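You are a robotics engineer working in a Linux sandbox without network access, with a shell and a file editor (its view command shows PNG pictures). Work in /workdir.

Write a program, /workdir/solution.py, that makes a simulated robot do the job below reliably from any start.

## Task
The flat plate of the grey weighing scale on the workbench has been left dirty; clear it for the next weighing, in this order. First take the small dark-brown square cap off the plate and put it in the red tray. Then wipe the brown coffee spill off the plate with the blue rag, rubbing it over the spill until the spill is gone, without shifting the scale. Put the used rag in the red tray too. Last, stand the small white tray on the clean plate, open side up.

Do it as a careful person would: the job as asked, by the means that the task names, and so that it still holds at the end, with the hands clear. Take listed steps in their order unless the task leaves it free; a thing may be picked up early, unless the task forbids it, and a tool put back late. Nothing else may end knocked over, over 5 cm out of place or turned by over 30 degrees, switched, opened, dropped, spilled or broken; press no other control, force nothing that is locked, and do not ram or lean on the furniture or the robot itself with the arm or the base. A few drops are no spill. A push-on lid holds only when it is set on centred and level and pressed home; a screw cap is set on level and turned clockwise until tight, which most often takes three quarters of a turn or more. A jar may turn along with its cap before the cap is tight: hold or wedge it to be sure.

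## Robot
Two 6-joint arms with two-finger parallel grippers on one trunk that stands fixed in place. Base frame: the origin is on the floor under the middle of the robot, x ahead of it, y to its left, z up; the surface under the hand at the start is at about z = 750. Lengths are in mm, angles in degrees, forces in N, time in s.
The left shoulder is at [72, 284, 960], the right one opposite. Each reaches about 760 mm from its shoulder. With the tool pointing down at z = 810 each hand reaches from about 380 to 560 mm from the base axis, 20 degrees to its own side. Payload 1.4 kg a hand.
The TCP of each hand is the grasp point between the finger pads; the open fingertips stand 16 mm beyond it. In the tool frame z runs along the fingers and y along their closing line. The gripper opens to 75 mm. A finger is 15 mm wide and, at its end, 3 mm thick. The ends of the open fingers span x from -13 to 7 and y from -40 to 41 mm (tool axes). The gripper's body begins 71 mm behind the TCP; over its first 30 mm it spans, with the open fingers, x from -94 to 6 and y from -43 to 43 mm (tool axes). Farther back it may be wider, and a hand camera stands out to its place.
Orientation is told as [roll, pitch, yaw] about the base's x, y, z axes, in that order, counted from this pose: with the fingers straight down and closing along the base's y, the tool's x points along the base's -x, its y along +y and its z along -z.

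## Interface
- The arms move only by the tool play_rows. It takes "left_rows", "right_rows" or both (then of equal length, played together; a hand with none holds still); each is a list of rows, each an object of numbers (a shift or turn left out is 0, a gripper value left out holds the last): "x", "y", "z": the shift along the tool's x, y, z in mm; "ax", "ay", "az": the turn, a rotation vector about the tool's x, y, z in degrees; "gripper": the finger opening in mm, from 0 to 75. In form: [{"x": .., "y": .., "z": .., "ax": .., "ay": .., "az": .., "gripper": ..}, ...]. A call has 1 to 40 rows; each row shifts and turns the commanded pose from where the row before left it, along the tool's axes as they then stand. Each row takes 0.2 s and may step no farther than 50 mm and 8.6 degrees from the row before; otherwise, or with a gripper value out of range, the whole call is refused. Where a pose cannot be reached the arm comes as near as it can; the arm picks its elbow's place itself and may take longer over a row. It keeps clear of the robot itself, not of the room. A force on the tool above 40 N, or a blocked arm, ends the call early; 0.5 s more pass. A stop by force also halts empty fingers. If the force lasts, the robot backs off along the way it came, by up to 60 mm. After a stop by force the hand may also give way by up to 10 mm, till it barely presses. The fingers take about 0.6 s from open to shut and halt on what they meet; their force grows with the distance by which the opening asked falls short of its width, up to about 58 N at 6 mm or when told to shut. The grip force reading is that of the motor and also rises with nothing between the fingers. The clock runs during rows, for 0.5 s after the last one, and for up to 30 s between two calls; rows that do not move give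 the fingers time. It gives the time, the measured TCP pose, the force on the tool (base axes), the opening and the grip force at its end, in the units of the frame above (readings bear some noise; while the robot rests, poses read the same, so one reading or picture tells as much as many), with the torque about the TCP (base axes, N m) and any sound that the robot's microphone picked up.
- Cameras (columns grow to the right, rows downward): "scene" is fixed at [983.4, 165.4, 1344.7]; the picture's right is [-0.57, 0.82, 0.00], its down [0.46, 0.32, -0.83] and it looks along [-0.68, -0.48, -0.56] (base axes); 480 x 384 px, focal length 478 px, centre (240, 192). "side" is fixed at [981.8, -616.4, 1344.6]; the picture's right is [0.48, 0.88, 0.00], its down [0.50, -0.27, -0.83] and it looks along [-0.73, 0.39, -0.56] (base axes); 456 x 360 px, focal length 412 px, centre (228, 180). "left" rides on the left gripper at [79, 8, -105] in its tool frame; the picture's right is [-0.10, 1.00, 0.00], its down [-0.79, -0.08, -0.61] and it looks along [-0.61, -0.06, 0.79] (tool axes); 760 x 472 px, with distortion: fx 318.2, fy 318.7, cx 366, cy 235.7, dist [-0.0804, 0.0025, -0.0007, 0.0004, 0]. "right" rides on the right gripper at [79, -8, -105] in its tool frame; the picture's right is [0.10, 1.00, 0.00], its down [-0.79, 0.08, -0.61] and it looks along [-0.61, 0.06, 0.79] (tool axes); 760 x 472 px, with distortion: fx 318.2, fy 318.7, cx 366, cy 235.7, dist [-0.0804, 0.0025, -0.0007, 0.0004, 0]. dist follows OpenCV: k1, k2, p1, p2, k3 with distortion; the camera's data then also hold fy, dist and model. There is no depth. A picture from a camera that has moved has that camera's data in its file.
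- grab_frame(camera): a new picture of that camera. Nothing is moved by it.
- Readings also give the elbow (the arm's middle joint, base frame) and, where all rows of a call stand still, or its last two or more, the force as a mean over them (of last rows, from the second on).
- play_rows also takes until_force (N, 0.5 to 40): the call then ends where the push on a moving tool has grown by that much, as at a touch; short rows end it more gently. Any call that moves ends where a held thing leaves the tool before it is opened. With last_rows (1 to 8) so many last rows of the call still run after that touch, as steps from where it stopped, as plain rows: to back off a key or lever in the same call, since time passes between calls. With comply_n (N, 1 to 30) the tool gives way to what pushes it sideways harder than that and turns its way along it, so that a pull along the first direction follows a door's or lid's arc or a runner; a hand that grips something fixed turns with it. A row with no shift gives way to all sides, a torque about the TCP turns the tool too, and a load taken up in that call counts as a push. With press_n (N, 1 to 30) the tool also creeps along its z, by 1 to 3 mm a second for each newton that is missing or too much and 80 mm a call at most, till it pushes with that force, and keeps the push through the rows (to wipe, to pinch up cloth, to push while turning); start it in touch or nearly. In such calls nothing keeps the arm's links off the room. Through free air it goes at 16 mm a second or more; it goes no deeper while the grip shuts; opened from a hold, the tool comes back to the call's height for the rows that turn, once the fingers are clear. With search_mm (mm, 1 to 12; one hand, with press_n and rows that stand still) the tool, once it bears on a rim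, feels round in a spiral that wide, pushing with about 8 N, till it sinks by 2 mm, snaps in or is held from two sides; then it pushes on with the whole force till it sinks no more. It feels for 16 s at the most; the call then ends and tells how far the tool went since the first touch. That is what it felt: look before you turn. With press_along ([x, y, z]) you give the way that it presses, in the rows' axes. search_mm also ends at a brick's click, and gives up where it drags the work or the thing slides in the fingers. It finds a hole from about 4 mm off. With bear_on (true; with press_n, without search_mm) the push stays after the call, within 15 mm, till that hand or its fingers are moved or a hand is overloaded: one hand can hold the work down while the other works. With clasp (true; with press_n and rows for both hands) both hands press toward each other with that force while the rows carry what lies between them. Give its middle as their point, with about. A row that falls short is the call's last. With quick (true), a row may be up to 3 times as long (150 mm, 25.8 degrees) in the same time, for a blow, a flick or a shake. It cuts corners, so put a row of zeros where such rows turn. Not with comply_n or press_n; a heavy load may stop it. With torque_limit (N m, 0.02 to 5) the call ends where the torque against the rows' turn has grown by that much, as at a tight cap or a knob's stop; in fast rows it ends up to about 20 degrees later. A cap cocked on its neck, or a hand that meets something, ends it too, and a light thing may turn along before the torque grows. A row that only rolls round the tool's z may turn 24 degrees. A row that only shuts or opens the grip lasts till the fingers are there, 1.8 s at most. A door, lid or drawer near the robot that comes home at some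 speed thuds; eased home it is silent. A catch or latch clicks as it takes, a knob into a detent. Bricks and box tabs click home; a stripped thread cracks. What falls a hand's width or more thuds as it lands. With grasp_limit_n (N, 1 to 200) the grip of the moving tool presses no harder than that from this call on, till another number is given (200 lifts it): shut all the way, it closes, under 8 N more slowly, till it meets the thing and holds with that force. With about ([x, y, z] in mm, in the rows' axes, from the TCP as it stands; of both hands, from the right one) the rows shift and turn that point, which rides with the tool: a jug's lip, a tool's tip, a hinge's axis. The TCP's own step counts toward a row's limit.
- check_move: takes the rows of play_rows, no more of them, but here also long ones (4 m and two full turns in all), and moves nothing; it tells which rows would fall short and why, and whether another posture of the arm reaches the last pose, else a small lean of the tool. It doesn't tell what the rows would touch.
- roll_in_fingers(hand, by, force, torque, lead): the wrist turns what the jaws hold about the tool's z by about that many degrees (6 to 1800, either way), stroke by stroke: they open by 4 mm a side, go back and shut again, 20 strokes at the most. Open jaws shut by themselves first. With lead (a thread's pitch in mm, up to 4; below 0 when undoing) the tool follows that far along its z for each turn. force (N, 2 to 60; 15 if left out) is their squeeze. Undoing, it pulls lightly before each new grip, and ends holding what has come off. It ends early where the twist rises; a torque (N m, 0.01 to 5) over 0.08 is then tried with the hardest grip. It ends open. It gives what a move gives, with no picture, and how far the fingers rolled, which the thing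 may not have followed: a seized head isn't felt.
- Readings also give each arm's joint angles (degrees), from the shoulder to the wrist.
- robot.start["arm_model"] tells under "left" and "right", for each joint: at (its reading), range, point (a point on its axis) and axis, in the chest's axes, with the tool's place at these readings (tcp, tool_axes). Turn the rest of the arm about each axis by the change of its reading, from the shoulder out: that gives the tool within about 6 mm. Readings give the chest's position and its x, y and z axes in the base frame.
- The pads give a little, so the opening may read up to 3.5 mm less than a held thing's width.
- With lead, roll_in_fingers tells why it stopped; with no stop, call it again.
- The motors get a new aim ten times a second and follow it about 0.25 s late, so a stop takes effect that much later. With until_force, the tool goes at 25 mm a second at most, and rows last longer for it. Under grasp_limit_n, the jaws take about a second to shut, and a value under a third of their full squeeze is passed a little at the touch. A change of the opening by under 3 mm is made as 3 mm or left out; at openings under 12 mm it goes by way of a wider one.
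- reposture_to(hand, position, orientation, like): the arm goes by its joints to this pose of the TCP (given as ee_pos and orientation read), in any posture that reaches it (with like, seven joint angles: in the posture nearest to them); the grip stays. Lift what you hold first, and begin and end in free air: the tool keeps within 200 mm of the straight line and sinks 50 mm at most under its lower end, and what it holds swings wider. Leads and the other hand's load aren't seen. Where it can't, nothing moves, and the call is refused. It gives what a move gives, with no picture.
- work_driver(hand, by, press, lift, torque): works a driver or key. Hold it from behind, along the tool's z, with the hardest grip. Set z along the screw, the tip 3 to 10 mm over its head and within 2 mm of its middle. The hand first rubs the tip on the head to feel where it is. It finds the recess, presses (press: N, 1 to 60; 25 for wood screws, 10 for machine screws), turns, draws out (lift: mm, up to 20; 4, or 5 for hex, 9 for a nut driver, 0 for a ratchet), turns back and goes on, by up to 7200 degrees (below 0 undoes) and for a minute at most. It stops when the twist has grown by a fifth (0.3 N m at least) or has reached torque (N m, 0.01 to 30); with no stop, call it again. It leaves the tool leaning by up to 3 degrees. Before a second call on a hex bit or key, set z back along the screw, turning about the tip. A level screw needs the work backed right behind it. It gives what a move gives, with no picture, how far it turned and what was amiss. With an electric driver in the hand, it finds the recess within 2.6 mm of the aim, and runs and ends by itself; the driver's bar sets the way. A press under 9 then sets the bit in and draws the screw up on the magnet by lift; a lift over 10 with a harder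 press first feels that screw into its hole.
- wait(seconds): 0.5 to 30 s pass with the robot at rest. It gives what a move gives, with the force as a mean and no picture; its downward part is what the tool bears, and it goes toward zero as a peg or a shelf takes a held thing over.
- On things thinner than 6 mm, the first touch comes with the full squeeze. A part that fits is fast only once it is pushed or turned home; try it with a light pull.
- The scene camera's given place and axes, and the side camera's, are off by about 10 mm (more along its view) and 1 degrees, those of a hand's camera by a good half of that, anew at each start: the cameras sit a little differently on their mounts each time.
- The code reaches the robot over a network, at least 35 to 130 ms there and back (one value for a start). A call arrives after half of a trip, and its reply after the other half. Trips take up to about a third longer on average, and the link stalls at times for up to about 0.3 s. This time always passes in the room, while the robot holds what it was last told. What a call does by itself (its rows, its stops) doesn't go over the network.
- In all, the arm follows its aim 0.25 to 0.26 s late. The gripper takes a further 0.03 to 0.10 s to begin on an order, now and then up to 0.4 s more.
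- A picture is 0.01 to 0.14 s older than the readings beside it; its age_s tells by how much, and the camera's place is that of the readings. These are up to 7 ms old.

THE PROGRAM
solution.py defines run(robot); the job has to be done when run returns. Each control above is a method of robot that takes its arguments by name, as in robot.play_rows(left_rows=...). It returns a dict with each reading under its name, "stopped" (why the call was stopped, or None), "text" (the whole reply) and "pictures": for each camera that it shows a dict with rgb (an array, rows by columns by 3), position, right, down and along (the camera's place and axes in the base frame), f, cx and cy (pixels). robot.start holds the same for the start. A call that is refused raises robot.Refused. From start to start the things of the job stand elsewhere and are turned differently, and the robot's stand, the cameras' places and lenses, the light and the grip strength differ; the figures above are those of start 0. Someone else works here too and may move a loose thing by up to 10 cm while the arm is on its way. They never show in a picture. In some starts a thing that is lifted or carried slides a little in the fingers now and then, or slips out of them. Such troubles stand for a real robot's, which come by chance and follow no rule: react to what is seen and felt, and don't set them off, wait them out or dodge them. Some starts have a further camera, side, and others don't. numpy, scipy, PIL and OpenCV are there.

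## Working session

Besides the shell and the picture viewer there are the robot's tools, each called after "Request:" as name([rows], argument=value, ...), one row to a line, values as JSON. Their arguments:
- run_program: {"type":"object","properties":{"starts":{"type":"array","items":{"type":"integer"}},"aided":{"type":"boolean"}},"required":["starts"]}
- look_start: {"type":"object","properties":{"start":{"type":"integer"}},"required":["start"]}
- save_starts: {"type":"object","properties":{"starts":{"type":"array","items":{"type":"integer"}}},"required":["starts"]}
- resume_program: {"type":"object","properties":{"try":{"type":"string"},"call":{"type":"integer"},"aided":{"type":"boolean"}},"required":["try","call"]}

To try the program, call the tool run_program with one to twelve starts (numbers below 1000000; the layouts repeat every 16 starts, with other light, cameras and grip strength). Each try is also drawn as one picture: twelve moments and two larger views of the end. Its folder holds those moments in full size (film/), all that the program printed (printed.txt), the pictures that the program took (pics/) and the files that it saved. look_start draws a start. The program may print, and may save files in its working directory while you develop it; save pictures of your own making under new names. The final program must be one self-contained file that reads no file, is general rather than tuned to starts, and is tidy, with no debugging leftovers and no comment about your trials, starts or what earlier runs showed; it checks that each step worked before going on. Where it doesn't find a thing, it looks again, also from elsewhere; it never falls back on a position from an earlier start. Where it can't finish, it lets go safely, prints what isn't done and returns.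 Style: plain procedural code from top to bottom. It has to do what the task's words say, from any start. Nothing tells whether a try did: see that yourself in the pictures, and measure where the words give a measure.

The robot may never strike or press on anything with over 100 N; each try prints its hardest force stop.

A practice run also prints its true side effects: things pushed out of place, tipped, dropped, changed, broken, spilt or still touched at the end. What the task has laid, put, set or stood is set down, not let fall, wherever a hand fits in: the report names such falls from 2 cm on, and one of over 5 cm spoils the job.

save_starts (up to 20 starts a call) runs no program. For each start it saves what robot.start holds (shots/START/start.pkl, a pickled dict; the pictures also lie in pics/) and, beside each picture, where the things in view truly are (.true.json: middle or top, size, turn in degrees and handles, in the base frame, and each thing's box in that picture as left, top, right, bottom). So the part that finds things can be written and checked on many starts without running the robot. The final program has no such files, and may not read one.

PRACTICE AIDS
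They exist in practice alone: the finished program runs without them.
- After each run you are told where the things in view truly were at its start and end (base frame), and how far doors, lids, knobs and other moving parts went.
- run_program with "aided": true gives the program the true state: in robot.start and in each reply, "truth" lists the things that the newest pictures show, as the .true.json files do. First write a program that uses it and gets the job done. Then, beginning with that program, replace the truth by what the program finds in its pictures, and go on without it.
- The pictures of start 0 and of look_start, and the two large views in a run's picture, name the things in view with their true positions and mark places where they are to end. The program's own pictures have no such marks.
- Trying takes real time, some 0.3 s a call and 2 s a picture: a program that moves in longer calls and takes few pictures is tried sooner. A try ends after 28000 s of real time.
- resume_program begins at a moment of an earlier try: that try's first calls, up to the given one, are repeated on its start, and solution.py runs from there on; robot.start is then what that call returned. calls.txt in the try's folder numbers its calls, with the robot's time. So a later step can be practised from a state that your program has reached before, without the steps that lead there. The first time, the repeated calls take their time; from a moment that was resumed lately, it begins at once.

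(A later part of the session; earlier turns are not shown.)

View /workdir/dev/t.png

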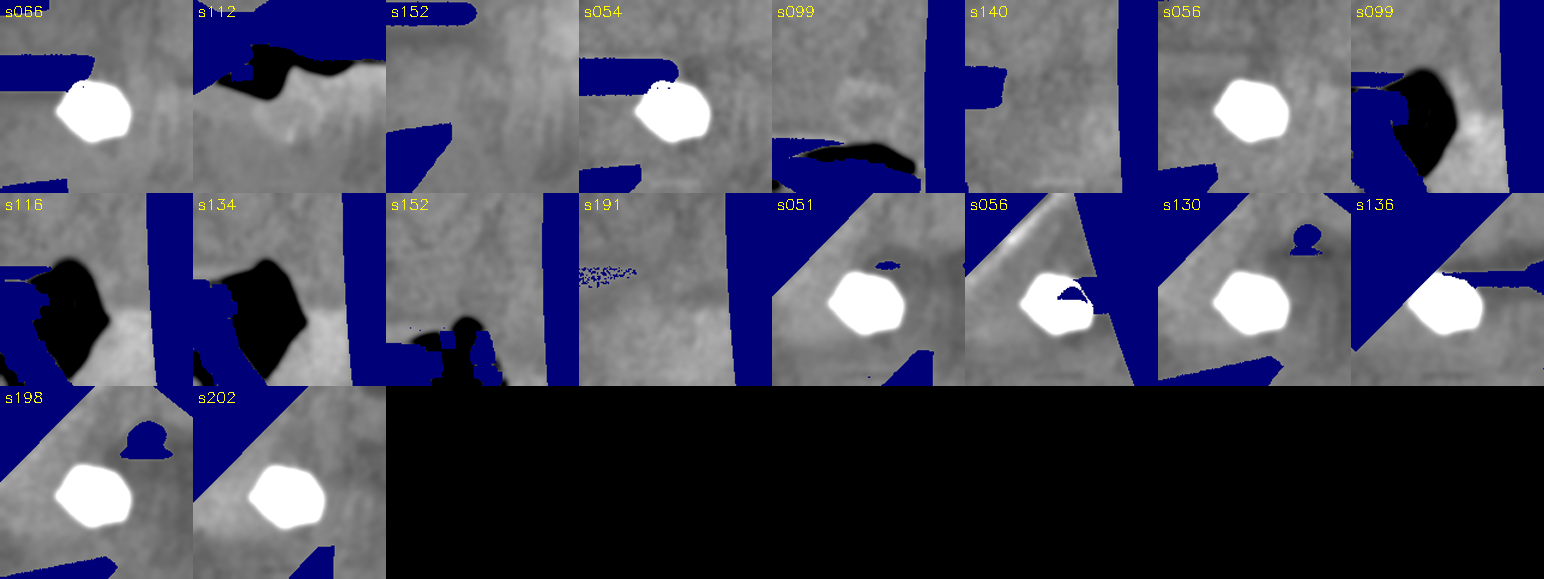

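```bash
cd /workdir && wc -l src/*.py && cat src/a_see.py
```

```text
  584 src/a_see.py
  215 src/b_move.py
  453 src/c_job.py
   75 src/z_dev.py
 1327 total
"""Clear the scale: cap into the red tray, wipe the spill, rag into the red tray, white tray onto the plate.

One arm does the job.  Its hand camera matches outlines of known size, which gives the places of the
things and the offsets of the arm's soft joints at once.  Every grasp is aimed anew from close by, and
every step is checked in a picture.  Lengths are in mm, angles in degrees, in the base frame.
"""
import re
from types import SimpleNamespace

import cv2
import numpy as np
from scipy.ndimage import gaussian_filter1d
from scipy.optimize import least_squares
from scipy.spatial.transform import Rotation

BENCH = 750.0
PLATE = BENCH + 18
TRAY_FLOOR = BENCH + 4
PAN = np.array([0.0, 18.0, 0.0])
UP = np.array([0.0, 0.0, 1.0])
DOWN = np.diag([-1.0, 1.0, -1.0])
BEAM = np.array([[-70.0, -430.0, 797.0], [170.0, 430.0, 865.0]])  # the robot's own cross beam
BULK = np.array([(-94, -43, -71), (-94, 43, -71), (6, -52, -71), (6, 52, -71), (100, -22, -90), (100, 22, -90),
                 (-45, -45, -190), (-45, 45, -190)], float)  # corners of gripper, camera and wrist, in tool axes
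RAG_HEIGHT = BENCH + 145  # a rag that hangs from the hand at this height clears the trays
TRIES = 6

# Length, width and height.  A thing's pose is x, y, z of its foot, two tilts and its yaw.
SIZE = {"scale": (170, 220, 18), "red tray": (150, 110, 35), "white tray": (125, 80, 20),
        "cap": (31, 27, 26), "rag": (157, 157, 2)}
SYMMETRY = {"scale": 360, "red tray": 180, "white tray": 180, "cap": 90, "rag": 90}

# Lower and upper bounds on brightness, log(red / green) and log(blue / green), and how soft they are.
COLOURS = {"grey": ((-1.2, -0.07, -0.07), (9, 0.05, 0.06), (0.3, 0.04, 0.04)),
           "white": ((-0.6, -0.04, -0.11), (9, 0.07, 0.03), (0.3, 0.04, 0.04)),
           "green": ((-1.2, -0.16, -0.15), (9, -0.045, -0.04), (0.3, 0.04, 0.04)),
           "blue": ((-1.7, -0.36, 0.04), (9, -0.105, 0.23), (0.3, 0.04, 0.04)),
           "red": ((-9, 0.5, -0.3), (9, 9, 0.25), (0.3, 0.2, 0.2)),
           "maroon": ((-9, 0.09, 0.015), (9, 0.48, 0.3), (0.3, 0.06, 0.06))}

# The estimate: offsets of the joints, turn and shift of the hand camera on its mount, poses of things.
JOINTS, MOUNT_TURN, MOUNT_SHIFT = slice(0, 7), slice(7, 10), slice(10, 13)
SLOT = {"scale": slice(13, 19), "red tray": slice(19, 25), "white tray": slice(25, 31)}


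class Setback(Exception):
    """An attempt went wrong; it may be tried again."""


class OutOfReach(Setback):
    """The arm has no way to a place."""


# ---------------------------------------------------------------- geometry

def turn(vector):
    return cv2.Rodrigues(np.radians(np.array(vector, float)))[0]


def turn_vector(axes):
    return Rotation.from_matrix(axes).as_rotvec(degrees=True)


def wrap(angle, period=360.0):
    return (angle + period / 2) % period - period / 2


def bearing(vector):
    return np.degrees(np.arctan2(vector[1], vector[0]))


def heading(angle):
    return np.array([np.cos(np.radians(angle)), np.sin(np.radians(angle)), 0.0])


def thing_axes(pose):
    return turn([pose[3], pose[4], 0]) @ turn([0, 0, pose[5]])


def to_base(pose, points):
    return np.asarray(points) @ thing_axes(pose).T + pose[:3]


def to_thing(pose, points):
    return (np.asarray(points) - pose[:3]) @ thing_axes(pose)


def inside(name, pose, points, margin=0.0):
    """Whether the points lie over the thing, at least the margin within its outline."""
    return np.all(np.abs(to_thing(pose, points)[..., :2]) < np.array(SIZE[name][:2]) / 2 - margin, axis=-1)


def outline(length, width, radius, step, middle=(0, 0)):
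    """Points round a rounded rectangle, and their outward normals."""
    points, normals = [], []
    for quarter in range(4):
        out, along = heading(90 * quarter), heading(90 * quarter + 90)
        depth, half = np.array((length, width) if quarter % 2 == 0 else (width, length)) / 2 - radius
        straight, bent = round(2 * half / step), round(np.pi / 2 * radius / step)
        for k in range(straight):
            points.append((depth + radius) * out + half * ((2 * k + 1) / straight - 1) * along)
            normals.append(out)
        for k in range(bent):
            normals.append(heading(90 * (quarter + (k + 0.5) / bent)))
            points.append(depth * out + half * along + radius * normals[-1])
    return np.array(points) + [*middle, 0], np.array(normals)


def patch(length, width, count, middle=(0, 0)):
    """Points over a rectangle; they have no normals."""
    steps = np.linspace(-0.5, 0.5, count)
    points = np.array([[middle[0] + length * a, middle[1] + width * b, 0] for a in steps for b in steps])
    return points, 0 * points


# What is seen in the plane of each thing's top.
MARKS = {
    "scale": [("step", *outline(170, 220, 20, 10)), ("green", *outline(60, 24, 0, 6, (0, -86))),
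              ("dark", *outline(18, 18, 9, 7, (55, -86))), ("grey", *patch(130, 150, 3, (0, 20)))],
    "red tray": [("red rim", *outline(147, 107, 11, 8)), ("red", *patch(130, 90, 5))],
    "white tray": [("white rim", *outline(122.5, 77.5, 11, 6)), ("white", *patch(95, 50, 4))],
    "cap": [("step", *outline(31, 27, 0, 5)), ("maroon", *outline(31, 27, 0, 5)), ("maroon", *patch(23, 19, 5))],
    "rag": [("blue", *outline(157, 157, 0, 16)), ("blue", *patch(135, 135, 6))],
}


# ---------------------------------------------------------------- pictures

def colour_planes(rgb):
    """Brightness, log(red / green) and log(blue / green) of a picture."""
    log = np.log(cv2.GaussianBlur(rgb.astype(np.float32), (0, 0), 0.7) + 10)
    return np.dstack([log.mean(axis=2), log[..., 0] - log[..., 1], log[..., 2] - log[..., 1]])


def bench_colour(planes):
    """The colour that a picture gives to the bright, nearly grey bench."""
    grey = planes[(planes[..., 0] < 5.55) & (np.abs(planes[..., 1:]).max(axis=2) < 0.25)]
    return np.median(grey[grey[:, 0] >= np.percentile(grey[:, 0], 85)], axis=0)


def make_view(picture, tint=None):
    """A picture in colours counted from the bench's, with its camera.  Hidden pixels are NaN."""
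    planes = colour_planes(picture["rgb"])
    bench = bench_colour(planes)
    if tint is not None:
        bench[1:] = tint
    planes -= bench
    planes[[0, -1]] = planes[:, [0, -1]] = np.nan
    axes = np.array([picture["right"], picture["down"], picture["along"]], float).T
    told = np.array(picture["position"], float), Rotation.from_matrix(axes).as_matrix()
    return SimpleNamespace(picture=picture, planes=planes, tint=bench[1:], told=told, eye=told)


def project(view, points):
    local = (points - view.eye[0]) @ view.eye[1]
    flat = local[..., :2] / np.maximum(local[..., 2:], 1e-3)
    squared = np.minimum((flat ** 2).sum(axis=-1, keepdims=True), 3.5)
    lens = view.picture
    k1, k2 = lens.get("dist", (0, 0))[:2]
    return flat * (1 + k1 * squared + k2 * squared ** 2) * [lens["f"], lens.get("fy", lens["f"])] + [lens["cx"], lens["cy"]]


def sample(view, points):
    """The colours at a two-dimensional array of points; NaN where they are hidden, also behind the beam."""
    pixels = np.clip(project(view, points), -9, 9999).astype(np.float32)
    colours = cv2.remap(view.planes, pixels, None, cv2.INTER_LINEAR, borderMode=cv2.BORDER_REPLICATE)
    low, high = ((corner - view.eye[0]) / (points - view.eye[0] + 1e-6) for corner in BEAM)
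    enter, leave = np.minimum(low, high).max(axis=-1), np.maximum(low, high).min(axis=-1)
    colours[np.maximum(enter, 0) < np.minimum(leave, 1)] = np.nan
    return colours


def hide(view, points, border):
    """Blank out the hull of some points."""
    hull = cv2.convexHull(np.clip(project(view, points), -3000, 3000).astype(np.int32))
    mask = cv2.fillConvexPoly(np.zeros(view.planes.shape[:2], np.uint8), hull, 1)
    view.planes[cv2.dilate(mask, np.ones((2 * border + 1,) * 2)) > 0] = np.nan


def grid(middle, span, step, z):
    steps = np.arange(-round(span / step), round(span / step) + 1) * step
    x, y = np.meshgrid(middle[0] + steps, middle[1] + steps)
    return np.dstack([x, y, np.full_like(x, z)])


def likeness(colour, planes):
    """From 0 to 1, how well the pixels match a colour."""
    low, high, soft = np.float32(COLOURS[colour])
    return np.clip((np.minimum(planes - low, high - planes) / soft).min(axis=-1) + 0.5, 0, 1)


def edge_strength(kind, facing, deep, inner, on, outer, far):
    """How clearly five samples across an outline show an edge of that kind; from 1 on it is clear.

    A step has to be sharp, unlike a shadow; where the side wall faces the camera, it is darker than the top."""
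    if kind == "step":
        across, before, after = (np.linalg.norm(change, axis=-1) for change in (inner - outer, deep - inner, outer - far))
        return (np.where(facing, (inner - outer)[..., 0], across) - 0.8 * (before + after)) / 0.1
    if kind == "dark":
        return (outer - inner)[..., 0] / 0.2
    if kind == "white rim":
        return (2 * on - inner - outer)[..., 0] / 0.16
    if kind == "red rim":
        return (2 * on - inner - outer) @ np.float32([1, 1.3, 0]) / 0.2
    return 1.5 * (likeness(kind, inner) - likeness(kind, outer)) + 0 * on[..., 0]


def search(view, name, middle, span, foot, yaws, step):
    """Slide and turn a thing's marks over the picture.  Gives the best score (at most 1) and its pose."""
    margin = int(np.hypot(*SIZE[name][:2]) / 2 / step) + 2
    points = grid(middle, (round(span / step) + margin) * step, step, foot + SIZE[name][2])
    size = len(points) - 2 * margin
    on = sample(view, points)
    across = max(2.5, step, 1.5 * np.linalg.norm(points[margin, margin] - view.eye[0]) / view.picture["f"])
    near, far = ([cv2.warpAffine(on, np.c_[np.eye(2), -distance / step * heading(22.5 * k)[:2]], on.shape[:2],
                                 borderMode=cv2.BORDER_REPLICATE) for k in range(16)] for distance in (across, 2 * across))
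    layers = []
    for kind, marks, normals in MARKS[name]:
        if normals.any():
            edges = [edge_strength(kind, (view.eye[0] - points) @ heading(22.5 * k) > 0,
                                   far[k - 8], near[k - 8], on, near[k], far[k]) for k in range(16)]
            maps = [np.clip(edges[k] - np.clip(edges[k - 4], 0, None), 0, 1) for k in range(16)]
            maps = [(np.nan_to_num(m), np.isfinite(m)) for m in maps]
            maps = [(cv2.dilate(m, np.ones((3, 3))) * 1.5 + m * 0.5 - 0.8) * seen / 1.2 for m, seen in maps]
        else:
            maps = [np.nan_to_num(2 * likeness(kind, on) - 1.5) * 2] * 16
        layers.append((marks, np.degrees(np.arctan2(normals[:, 1], normals[:, 0])), maps))
    count = sum(len(marks) for marks, _, _ in layers)
    astray = np.linalg.norm(grid((0, 0), span, step, 0), axis=2).astype(np.float32) / span
    best_score, best_pose = -np.inf, None
    for yaw in yaws:
        total = -0.03 * count * astray
        for marks, angles, maps in layers:
            shifts = np.rint(marks @ turn([0, 0, yaw]).T / step).astype(int) + margin
            for (x, y, _), k in zip(shifts, np.rint((angles + yaw) / 22.5).astype(int) % 16):
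                total += maps[k][y:y + size, x:x + size]
        row, column = np.unravel_index(total.argmax(), total.shape)
        if total[row, column] > best_score:
            best_score = total[row, column]
            best_pose = np.array([*points[row + margin, column + margin, :2], foot, 0, 0, yaw], float)
    return best_score / count, best_pose


def match_edges(view, name, pose, reach):
    """Look across a thing's outlines for the nearest edges, so many third-widths of the probe each way."""
    found = []
    for kind, marks, normals in MARKS[name]:
        if not normals.any():
            continue
        marks = marks + SIZE[name][2] * UP
        points, out = to_base(pose, marks), normals @ thing_axes(pose).T
        probe = np.maximum(2.2, 1.6 * np.linalg.norm(points - view.eye[0], axis=1) / view.picture["f"])
        steps = np.arange(-reach - 6, reach + 7)
        line = points[:, None] + (steps * probe[:, None] / 3)[..., None] * out[:, None]
        planes = sample(view, line)
        facing = ((view.eye[0] - points) * out).sum(axis=1, keepdims=True) > 0
        strength = edge_strength(kind, facing, *(planes[:, k:k + 2 * reach + 1] for k in range(0, 13, 3)))
        seen = np.isfinite(strength[:, reach - 2:reach + 3]).all(axis=1)
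        strength = gaussian_filter1d(np.nan_to_num(strength), 1.3, axis=1)
        best = np.argmax(np.arcsinh(strength) * np.exp(-0.5 * (steps[6:-6] / reach) ** 2), axis=1)
        rows = np.arange(len(best))
        good = seen & (strength[rows, best] > 0.35) & (best > 0) & (best < 2 * reach)
        found.append((marks, normals, (line[rows, best + 6] - view.eye[0]) @ view.eye[1], probe, seen, good))
    return SimpleNamespace(**dict(zip(("marks", "normals", "rays", "probe", "seen", "good"),
                                      map(np.concatenate, zip(*found)))))


def edge_misfit(edges, eye, pose):
    """How far the matched edges lie from the outlines, in units of their uncertainty."""
    origin, rays = to_thing(pose, eye[0]), edges.rays @ eye[1].T @ thing_axes(pose)
    hits = origin + rays * ((edges.marks[:, 2] - origin[2]) / rays[:, 2])[:, None]
    return (((hits - edges.marks) * edges.normals).sum(axis=1) / (0.45 * edges.probe))[edges.good]


def find_fingertips(rgb, hand):
    """The pixels of the two open fingertips, each as a dark wedge with a blunt end, and how clear they are."""
    light = np.log(cv2.GaussianBlur(rgb.astype(np.float32), (0, 0), 0.7).mean(axis=2) + 40)
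    wedge = np.array([(-3 - 0.05 * k, k, -1, 0) for k in range(2, 30, 3)]
                     + [(3 + 0.78 * k, k, 0.79, -0.61) for k in range(1, 23, 2)]
                     + [(k, 0, 0, -1) for k in np.linspace(-2, 2, 6)])
    tips, scores = [], []
    for side in (-1, 1):
        middle = np.array([366 + 85 * side, 200])
        axes = turn([0, 0, 5.6 if hand == "right" else -5.6])[:2, :2] * [side, 1]
        total = 0
        for point, normal in zip(wedge[:, :2], wedge[:, 2:]):
            outer, inner = (cv2.getRectSubPix(light, (91, 91), (middle + axes @ (point + d * normal)).tolist())
                            for d in (1.5, -1.5))
            total = total + np.tanh((outer - inner) / 0.6) / len(wedge)
        total = cv2.resize(total, None, fx=4, fy=4, interpolation=cv2.INTER_CUBIC)
        _, score, _, peak = cv2.minMaxLoc(total)
        tips.append(middle + (np.array(peak) + 0.5) / 4 - 45.5)
        scores.append(score)
    return np.array(tips), min(scores)


# ---------------------------------------------------------------- the estimate of arm and things

def read_pose(s):
    axes = Rotation.from_euler("xyz", s.reading[s.hand + "_orientation"], degrees=True).as_matrix() @ DOWN
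    return np.array(s.reading[s.hand + "_ee_pos"], float), axes


def arm_chain(s, angles):
    """The rigid motion of the hand from the model's posture to these joint angles."""
    shift, axes = np.array(s.reading["chest position"], float), np.eye(3)
    for axis, point, at, angle in zip(s.arm["axis"], s.arm["point"], s.arm["at"], angles):
        joint = turn(np.multiply(axis, angle - at))
        shift, axes = shift + axes @ (point - joint @ point), axes @ joint
    return shift, axes


def hand_pose(s, state=None):
    """Where the hand truly is: its reading, moved by the offsets of the joints."""
    angles = np.array(s.reading[s.hand + "_joint angles"], float)
    shift, axes = arm_chain(s, angles)
    true_shift, true_axes = arm_chain(s, angles + (s.state if state is None else state)[JOINTS])
    position, tool = read_pose(s)
    error = true_axes @ axes.T
    return true_shift + error @ (position - shift), error @ tool


def camera_pose(s, view, state):
    """Where the hand camera truly is."""
    (read_position, read_axes), (position, axes) = read_pose(s), hand_pose(s, state)
    mount = axes @ turn(state[MOUNT_TURN]) @ read_axes.T
    return position + axes @ state[MOUNT_SHIFT] + mount @ (view.told[0] - read_position), mount @ view.told[1]


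def update(s, guess, misfit):
    """The state and covariance that best fit both the estimate so far and a new measurement."""
    weight = np.linalg.inv(np.linalg.cholesky(s.covariance))
    fit = least_squares(lambda x: np.r_[np.arcsinh(misfit(guess + x)), weight @ (guess + x - s.state)],
                        np.zeros(len(guess)), method="lm", max_nfev=400)
    return guess + fit.x, np.linalg.inv(fit.jac.T @ fit.jac)


def loosen(s, part, spread):
    s.covariance[part, part] += np.diag(np.square(spread))


def hide_fingers(s, view):
    position, axes = hand_pose(s)
    half = s.reading[s.hand + "_finger_gap"] / 2
    finger = np.array([(7, 0, 17), (7, 3, 17), (-13, 0, 16), (-35, 0, -60), (7, 0, -71), (7, 22, -71), (7, 20, -45)])
    for side in (-1, 1):
        hide(view, ((finger + [0, half, 0]) * [1, side, 1]) @ axes.T + position, 4)
    body = np.array([(x, y, z) for x in (-20, 8) for y in (-62, 62) for z in (-65, -110)])
    hide(view, body @ axes.T + position, 4)


def fit_things(s, view, guess, names):
    """Refine camera and things together.  Gives state, covariance and the share of each outline that fits."""
    for reach in (9, 6, 4):
        edges = {name: match_edges(view, name, guess[SLOT[name]], reach) for name in names}

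        def misfit(state):
            eye = camera_pose(s, view, state)
            return np.concatenate([edge_misfit(edges[name], eye, state[SLOT[name]]) for name in names])

        guess, covariance = update(s, guess, misfit)
        view.eye = camera_pose(s, view, guess)
    fitting = {name: np.sum(np.abs(edge_misfit(edges[name], view.eye, guess[SLOT[name]])) < 1) for name in names}
    return guess, covariance, {name: (fitting[name] / len(e.seen), e.seen.mean()) for name, e in edges.items()}


def start_estimate(s, hand):
    """Begin with an arm: its hand may be tilted by several degrees, but lies near its reading."""
    s.hand, s.arm = hand, s.robot.start["arm_model"][hand]
    (position, s.commanded), s.angles = read_pose(s), np.array(s.reading[hand + "_joint angles"], float)
    s.places, s.tint, s.held, s.load = {}, None, None, None
    s.state = np.zeros(31)
    s.covariance = np.diag(np.square([2, 3, 0.01, 4, 5, 3, 2.5] + [0.6] * 3 + [7] * 3 + [1] * 18))
    s.state, s.covariance = update(s, s.state, lambda state: (hand_pose(s, state)[0] - position) / 7)


def set_thing(s, name, pose, level=True):
    """Start afresh with a thing's pose; its height and tilt are left open unless it stands level."""
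    part = SLOT[name]
    s.state[part] = pose
    s.covariance[part, :] = s.covariance[:, part] = 0
    loosen(s, part, [60, 60, 0.3, 0.2, 0.2, 20] if level else [60, 60, 10, 8, 8, 20])


def take_view(s):
    """A new picture from the working hand.  The joints' offsets drift as the joints turn."""
    angles = np.array(s.reading[s.hand + "_joint angles"], float)
    loosen(s, JOINTS, np.minimum(0.1 + 0.1 * np.sqrt(np.abs(angles - s.angles)), 0.6))
    s.angles = angles
    view = s.view = make_view(s.robot.grab_frame(camera=s.hand)["pictures"][s.hand], s.tint)
    view.eye, (position, axes) = camera_pose(s, view, s.state), hand_pose(s)
    view.mount = (view.eye[0] - position) @ axes, axes.T @ view.eye[1]
    hide_fingers(s, view)
    view.with_rag = view.planes.copy()
    blue = (np.nan_to_num(likeness("blue", view.planes)) > 0.5).astype(np.uint8)
    view.planes[cv2.dilate(cv2.erode(blue, np.ones((7, 7))), np.ones((13, 13))) > 0] = np.nan
    return view


def seat_camera(s, view, rgb):
    """Learn how the camera sits on the hand from where it sees the open fingertips."""
    pixels, score = find_fingertips(rgb, s.hand)

    def misfit(state):
        position, axes = hand_pose(s, state)
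        view.eye = camera_pose(s, view, state)
        return (project(view, np.array([(6, -39, 15.5), (6, 39, 15.5)]) @ axes.T + position) - pixels).ravel() / 1.5

    if score > 0.5:
        s.state, s.covariance = update(s, s.state, misfit)
    return score > 0.5


def lock_on(s, spot):
    """Find the red tray near a spot while the hand's true tilt is still unknown by several degrees."""
    name, view, trials, fits = "red tray", s.view, [], []
    for pitch in np.arange(-9, 10, 3):
        for roll in np.arange(-6, 7, 3):
            guess = s.state.copy()
            guess[MOUNT_TURN] += [roll, pitch, 0]
            view.eye = camera_pose(s, view, guess)
            score, guess[SLOT[name]] = search(view, name, spot, 180, BENCH, np.arange(0, 180, 6), 4)
            trials.append((score, guess))
    for score, guess in sorted(trials, key=lambda trial: -trial[0])[:4]:
        set_thing(s, name, guess[SLOT[name]])
        view.eye = camera_pose(s, view, guess)
        fits.append(fit_things(s, view, guess, [name]))
        note("lock", score, guess[MOUNT_TURN], guess[SLOT[name]], fits[-1][2], fits[-1][0][:7])  #DEV
    state, covariance, shares = max(fits, key=lambda fit: fit[2][name][0])
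    if shares[name][0] > 0.7:
        s.state, s.covariance, s.tint = state, covariance, view.tint
        s.places[name] = state[SLOT[name]].copy()
    return shares[name][0], state[SLOT[name]][:3]


def visible_share(view, points):
    return np.isfinite(sample(view, points[None])[0, :, 0]).mean()


def marks_of(name, pose):
    return to_base(pose, np.concatenate([marks for _, marks, _ in MARKS[name]]) + SIZE[name][2] * UP)


def ground(s, points, margin=0.0):
    """The height of the bench, the scale or the trays under some points."""
    height = np.full(len(points), BENCH)
    for name in SLOT.keys() & s.places.keys():
        pose = s.places[name]
        over = inside(name, pose, points, -margin)
        if name != "scale":
            height[over] = np.maximum(height[over], pose[2] + 3)
            over &= ~inside(name, pose, points, margin + 3)
        height[over] = np.maximum(height[over], pose[2] + SIZE[name][2])
    return height


def search_thing(s, view, name, wanted):
    """Where the picture shows the scale or a tray, and whether that is a new place; None if it doesn't."""
    last, score, pose = s.places.get(name), -1, None
    if last is not None:
        score, pose = search(view, name, last, 20, last[2], last[5] + np.arange(-6, 7, 2), 2)
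        pose[3:5] = last[3:5]
        seen = visible_share(view, marks_of(name, last))
        if seen < 0.15 or score < (0 if name == "scale" else 0.3 * seen):
            pose = None
    best = None if pose is None else (pose, False)
    if wanted:
        middle, span = (s.middle, 340) if last is None else (last, 150)
        for foot in (BENCH, PLATE) if name == "white tray" else (BENCH,):
            wide_score, pose = search(view, name, middle, span, foot, np.arange(0, SYMMETRY[name], 3), 2.5)
            least = max(0.25, 0.6 * visible_share(view, marks_of(name, pose))) if name == "scale" else 0.45
            fitting = name != "white tray" or inside("scale", s.places["scale"], pose[:3]) == (foot == PLATE)
            note("   wide", name, round(float(wide_score), 2), round(least, 2), pose)  #DEV
            if fitting and wide_score > max(least, score + 0.1):
                score, best = wide_score - 0.1, (pose, True)
    note("   search", name, round(float(score), 2), best)  #DEV
    return best


def look(s, *wanted):
    """Take a picture and bring the estimate up to date.  Gives the names of the things that it shows."""
    view = take_view(s)
    dev_keep(s, wanted)  #DEV
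    for name in s.places.keys() & {"red tray", "white tray"}:
        loosen(s, SLOT[name], [3, 3, 0, 0, 0, 1.5])
    found = {name: search_thing(s, view, name, name in wanted) for name in SLOT if name != s.held}
    found = {name: result for name, result in found.items() if result}
    before = s.state, s.covariance
    while found:
        s.state, s.covariance = before[0].copy(), before[1].copy()
        guess = s.state.copy()
        for name, (pose, new) in found.items():
            guess[SLOT[name]] = pose
            if new:
                set_thing(s, name, pose, name != "white tray" or stands_level(s, pose))
        view.eye = camera_pose(s, view, guess)
        state, covariance, shares = fit_things(s, view, guess, found)
        note("   fit", {n: np.round(v, 2) for n, v in shares.items()})  #DEV
        doubtful = [name for name, (fitting, seen) in shares.items() if fitting < max(0.12, 0.5 * seen)]
        if not doubtful:
            s.state, s.covariance = state, covariance
            s.places.update({name: state[SLOT[name]].copy() for name in SLOT if name in found or name in s.places})
            break
        del found[min(doubtful, key=lambda name: shares[name][0])]
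    else:
        s.state, s.covariance = before
    view.eye = camera_pose(s, view, s.state)
    dev_look(s, found)  #DEV
    return set(found)


def stands_level(s, pose):
    """Whether the white tray is wholly on the scale or wholly off it."""
    on_scale = inside("scale", s.places["scale"], to_base(pose, outline(105, 60, 0, 15)[0]))
    return on_scale.all() or not on_scale.any()


def see_cap(s):
    """The cap's pose in the newest picture, on whatever it stands; None if it isn't there."""
    middle, span = s.places.get("cap", s.guesses.get("cap", s.places["scale"])), 200
    best_score, best = 0.2, None
    for foot in (PLATE, BENCH + 2):
        score, pose = search(s.view, "cap", middle, span, foot, np.arange(0, 180, 15), 2)
        note("   cap", round(float(score), 2), pose)  #DEV
        below = ground(s, pose[None, :3])[0]
        if abs(below - foot) < 9 and score > best_score:
            best_score, best = score, search(s.view, "cap", pose, 8, below, np.arange(0, 180, 4), 0.75)[1]
    return best


def blue_patch(s, middle, span, z):
    """The points of the largest blue patch that the newest picture shows at a height."""
    points = grid(middle, span, 2, z)
    colours = sample(SimpleNamespace(**{**vars(s.view), "planes": s.view.with_rag}), points)
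    blue = cv2.GaussianBlur(np.nan_to_num(likeness("blue", colours)), (0, 0), 1.5) > 0.5
    count, labels, stats, _ = cv2.connectedComponentsWithStats(blue.astype(np.uint8))
    return points[labels == (1 + np.argmax(stats[1:, cv2.CC_STAT_AREA]) if count > 1 else -1)]


def see_rag(s):
    """The rag's pose in the newest picture, flat or crumpled; None if it isn't there."""
    last = s.places.get("rag")
    blue = blue_patch(s, *((s.guesses.get("rag", s.middle), 300) if last is None else (last, 230)), BENCH + 10)
    if len(blue) < 400:
        return None
    view = SimpleNamespace(**{**vars(s.view), "planes": s.view.with_rag})
    score, pose = search(view, "rag", blue.mean(axis=0), 80, BENCH, np.arange(0, 90, 3), 2)
    seen = visible_share(view, marks_of("rag", pose))
    note("   rag", len(blue), round(float(score), 2), round(seen, 2), pose)  #DEV
    if score > max(0.25 if last is None else 0.12, 0.45 * seen):
        return pose
    if last is not None and np.sum(np.linalg.norm(blue[:, :2] - last[:2], axis=1) < 25) > 200:
        return last
    along = np.linalg.svd(blue - blue.mean(axis=0), full_matrices=False)[2][0]
    return np.r_[blue.mean(axis=0)[:2], ground(s, blue.mean(axis=0)[None])[0], 0, 0, bearing(along)]


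def locate(s, name):
    """Look for a thing from where the hand is.  Gives its pose, or None."""
    if name in SLOT:
        return s.places[name] if name in look(s, name) else None
    look(s)
    pose = see_cap(s) if name == "cap" else see_rag(s)
    if pose is not None:
        s.places[name] = pose
    dev_thing(s, name, pose)  #DEV
    return pose


def see_spill(s):
    """The brown points of the plate and the points that can't be judged, in the scale's own frame."""
    points = grid(PAN, 80, 1, SIZE["scale"][2])
    colours = sample(s.view, to_base(s.places["scale"], points))
    pixels = project(s.view, to_base(s.places["scale"], points)).astype(np.float32)
    glare = cv2.remap(s.view.picture["rgb"], pixels, None, cv2.INTER_LINEAR).max(axis=2) > 245
    seen = np.isfinite(colours[..., 0]) & ~glare
    if seen.mean() < 0.2:
        return np.zeros((0, 3)), points.reshape(-1, 3)
    brown = colours[..., 1] - colours[..., 2]
    brown = np.where(seen, np.clip(brown - np.median(brown[seen]), -0.1, 0.1), 0)
    brown = cv2.GaussianBlur(brown, (0, 0), 2.5)
    dev_spill(s, brown, seen)  #DEV
    stain = cv2.morphologyEx((brown > 0.025).astype(np.uint8), cv2.MORPH_OPEN, np.ones((4, 4)))
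    return points[stain > 0], points[~seen]
```

```bash
cd /workdir && cat src/b_move.py
```

```text
# ---------------------------------------------------------------- planning

def grip_axes(yaw, lean):
    """The hand pointing down, leaning about its closing line (above 0: fingers toward the camera's side)."""
    return turn([0, 0, yaw]) @ turn([0, lean, 0]) @ DOWN


def tips_at(point, axes, depth):
    """The hand pose that has the middle of the fingers, so far from their ends, at a point."""
    return point - axes @ [-3, 0, 16 - depth], axes


def shifted(pose, shift):
    return pose[0] + shift, pose[1]


def backed(pose, distance):
    return shifted(pose, -distance * pose[1][:, 2])


def shoulder(s):
    return np.array(s.reading["chest position"]) + np.multiply(s.arm["point"][0], [1, 1, 0])


def polar(s, pose):
    """A hand pose as distance and bearing from the shoulder, height, twist of the wrist, and lean."""
    offset, yaw = pose[0] - shoulder(s), bearing(pose[1][:, 1]) - 90
    lean = turn_vector(turn([0, 0, -yaw]) @ pose[1] @ DOWN)
    return np.r_[np.hypot(*offset[:2]), bearing(offset), offset[2], wrap(yaw - bearing(offset)), lean]


def arc(s, start, goal, bulge, hump):
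    """Hand poses on an arc round the shoulder, bowed outward and upward."""
    start, goal = polar(s, start), polar(s, goal)
    change = np.abs(goal - start)
    length = np.linalg.norm([change[0], np.radians(change[1]) * start[0], change[2]]) + bulge + hump
    poses = []
    for t in np.linspace(0, 1, 2 + min(int(max(length / 35, change[3] / 15, change[4:].max() / 8)), 17))[1:]:
        radius, azimuth, height, twist, *lean = start + t * (goal - start)
        bow = np.sin(np.pi * t)
        poses.append((shoulder(s) + (radius + bulge * bow) * heading(azimuth) + (height + hump * bow) * UP,
                      turn([0, 0, azimuth + twist]) @ turn(lean) @ DOWN))
    return poses


def as_read(s, poses):
    """What the arm would read at these true poses."""
    (position, axes), (read_position, read_axes) = hand_pose(s), read_pose(s)
    return [(p + read_position - position, read_axes @ axes.T @ a) for p, a in poses]


def strain(s, pose):
    """A cost for coming near the end of the arm's reach, the wrist's stops, the shoulder or unknown ground."""
    position, axes = pose
    wrist = position - axes @ [45, 0, 166] - shoulder(s)
    slope = np.arctan2(axes[2, 2], axes[:, 2] @ heading(bearing(wrist)))
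    out, up = np.hypot(*wrist[:2]) - 20 - 74 * np.cos(slope), wrist[2] - 74 * np.sin(slope)
    stretch = np.hypot(out, up)
    forearm = np.arctan2(up, out) - np.arccos(np.clip((stretch ** 2 - 6192) / (504 * stretch), -1, 1))
    bulk = (BULK @ axes.T + position - shoulder(s))[:, :2]
    line = (s.middle - shoulder(s))[:2]
    astray = np.linalg.norm(bulk - np.clip(bulk @ line / (line @ line), 0, 1)[:, None] * line, axis=1)
    excess = [(stretch - 480) / 12, (np.degrees(forearm - slope) - 88) / 4, (abs(polar(s, pose)[3]) - 95) / 7,
              (100 - np.linalg.norm(bulk, axis=1).min()) / 15, (astray.max() - 210) / 30]
    return np.sum(np.maximum(excess, 0) ** 2)


def clearance(s, pose, gap):
    """The least height of the hand over bench, scale and trays; below 0 also when it is in the beam."""
    finger = np.array([(x, gap / 2 + y, z) for x in (-13, -3, 7) for y, z in ((0, 16), (3, 16), (7, 0), (15, -25))])
    points = np.concatenate([finger, finger * [1, -1, 1], BULK]) @ pose[1].T + pose[0]
    return -99 if in_beam(points) else np.min(points[:, 2] - ground(s, points, 5))


def in_beam(points):
    return np.all((points > BEAM[0]) & (points < BEAM[1]), axis=1).any()


def load_clear(s, pose):
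    if s.load is None:
        return True
    points = s.load @ pose[1].T + pose[0]
    return not in_beam(points) and np.min(points[:, 2] - ground(s, points, 5)) > 5


def rows_through(start, poses, step, angle):
    """Rows that lead the hand from one pose through some others."""
    (position, axes), rows = start, []
    for goal, goal_axes in poses:
        spin = turn_vector(axes.T @ goal_axes)
        count = 1 + int(max(np.linalg.norm(goal - position) / step, np.linalg.norm(spin) / angle))
        for _ in range(count):
            row = np.r_[(goal - position) @ axes, spin] / count
            rows.append(dict(zip(("x", "y", "z", "ax", "ay", "az"), row.tolist())))
            axes = axes @ turn(spin / count)
        position = goal
    return rows


def route(s, poses, room):
    """A free way to the first of some poses, if the arm can go through them all with room to spare."""
    start, gap = hand_pose(s), s.reading[s.hand + "_finger_gap"]
    nudges = [shifted(pose, room * heading(angle)) for pose in poses[1:3] for angle in (180, 90, -90, 0)]
    for bulge, hump in ((0, 0), (60, 0), (0, 40), (120, 0), (70, 40), (180, 0)):
        way = arc(s, start, poses[0], bulge, hump)
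        if not all(clearance(s, pose, gap) > 8 and load_clear(s, pose) for pose in way[:-1]):
            continue
        rows = rows_through((read_pose(s)[0], s.commanded), as_read(s, way + poses[1:]) + poses[:2] + nudges, 999, 999)
        answer = s.robot.check_move(**{s.hand + "_rows": rows})["text"]
        note("      check", bulge, hump, len(way), len(rows), answer[:150])  #DEV
        if "fall short" not in answer:
            return way
        if int(re.search(r"\d+", answer).group()) >= len(way):
            break
    return None


def plan(s, options):
    """Of some options, each a cost and a list of hand poses, the cheapest that works, and the way there."""
    ranked = sorted(options, key=lambda option: option[0] + max(strain(s, pose) for pose in as_read(s, option[1])))
    for room in (12, 0):
        for cost, poses in ranked[:16]:
            note("    option", round(float(cost), 2), round(float(max(strain(s, p) for p in as_read(s, poses))), 2), poses[-1][0], polar(s, poses[-1]))  #DEV
            way = route(s, poses, room)
            if way:
                return way, poses
        if all(len(poses) == 1 for _, poses in ranked):
            break
    raise OutOfReach("no way to reach the place")


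# ---------------------------------------------------------------- moving

def move(s, poses=(), step=25, rest=0, gap=None, **options):
    """Lead the hand through some true poses, allowing for how far it lies off its command; then rest for some rows."""
    position, axes = hand_pose(s)
    poses = [(p, s.commanded @ axes.T @ a) for p, a in poses]
    rows = rows_through((position, s.commanded), poses, step, 7) + [{} for _ in range(rest)]
    if gap is not None:
        rows[0]["gripper"] = gap
    for first in range(0, len(rows), 40):
        s.reading = s.robot.play_rows(**{s.hand + "_rows": rows[first:first + 40]}, **options)
        dev_move(s, poses, options)  #DEV
        if s.reading["stopped"]:
            s.commanded = read_pose(s)[1]
            raise Setback(s.reading["stopped"])
    if poses:
        s.commanded = poses[-1][1]


def settle(s, pose, within=2.0):
    """Go to a pose close by and work off the joints' friction."""
    for _ in range(5):
        position, axes = hand_pose(s)
        if np.linalg.norm(position - pose[0]) < within and np.linalg.norm(turn_vector(axes.T @ pose[1])) < within:
            return
        move(s, [pose], step=15)


def follow(s, way):
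    stride = 4 if s.load is None else 2
    for first in range(0, len(way), stride):
        move(s, way[first:first + stride])
    settle(s, way[-1], 5)


def grip(s, gap, force=200):
    move(s, rest=1, gap=gap, grasp_limit_n=force)
    return s.reading[s.hand + "_finger_gap"]


def pressing(s, force):
    return {"press_n": force, "press_along": (-UP @ read_pose(s)[1]).tolist()}


def touch_down(s, force):
    """Sink until the hand, or what it holds, bears on something."""
    for _ in range(8):
        height = hand_pose(s)[0][2]
        move(s, rest=6, **pressing(s, force))
        if height - hand_pose(s)[0][2] < 6:
            return


def view_from(s, points, lowest=890):
    """Take the hand to where its camera sees some points well, if there is such a place."""
    middle, here, options = points.mean(axis=0), hand_pose(s), []
    for twist in (-100, -70, -35, 0, 35, 70, 100):
        yaw = bearing(middle - shoulder(s)) + twist
        for lean in (-20, 0, 15):
            axes = grip_axes(yaw, lean)
            for ahead in (-120, -70, -20, 30):
                for aside in (-110, -55, 0, 55, 110):
                    for height in (lowest, lowest + 40, lowest + 80):
                        position = np.r_[(middle + ahead * heading(yaw) + aside * heading(yaw + 90))[:2], height]
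                        eye = position + axes @ s.view.mount[0], axes @ s.view.mount[1]
                        share = visible_share(SimpleNamespace(**{**vars(s.view), "eye": eye}), points)
                        distance = np.linalg.norm(eye[0] - middle)
                        cost = (-12 * share + distance ** 2 / (eye[0][2] - middle[2]) / 200
                                + np.linalg.norm(position - here[0]) / 400 + abs(twist) / 200)
                        if share > 0.25 and abs(polar(s, (position, axes))[1]) < 115:
                            options.append((cost, [(position, axes)]))
    options = sorted(options, key=lambda option: option[0])[:500]
    try:
        follow(s, plan(s, [option for option in options if clearance(s, option[1][0], 75) > 20])[0])
    except OutOfReach:
        return False
    return True


def disc(middle, radius):
    """Points over a disc at the height of the plate."""
    return np.array([[*middle[:2], PLATE] + r * radius * heading(a) for r in (0.5, 1) for a in range(0, 360, 20)])
```

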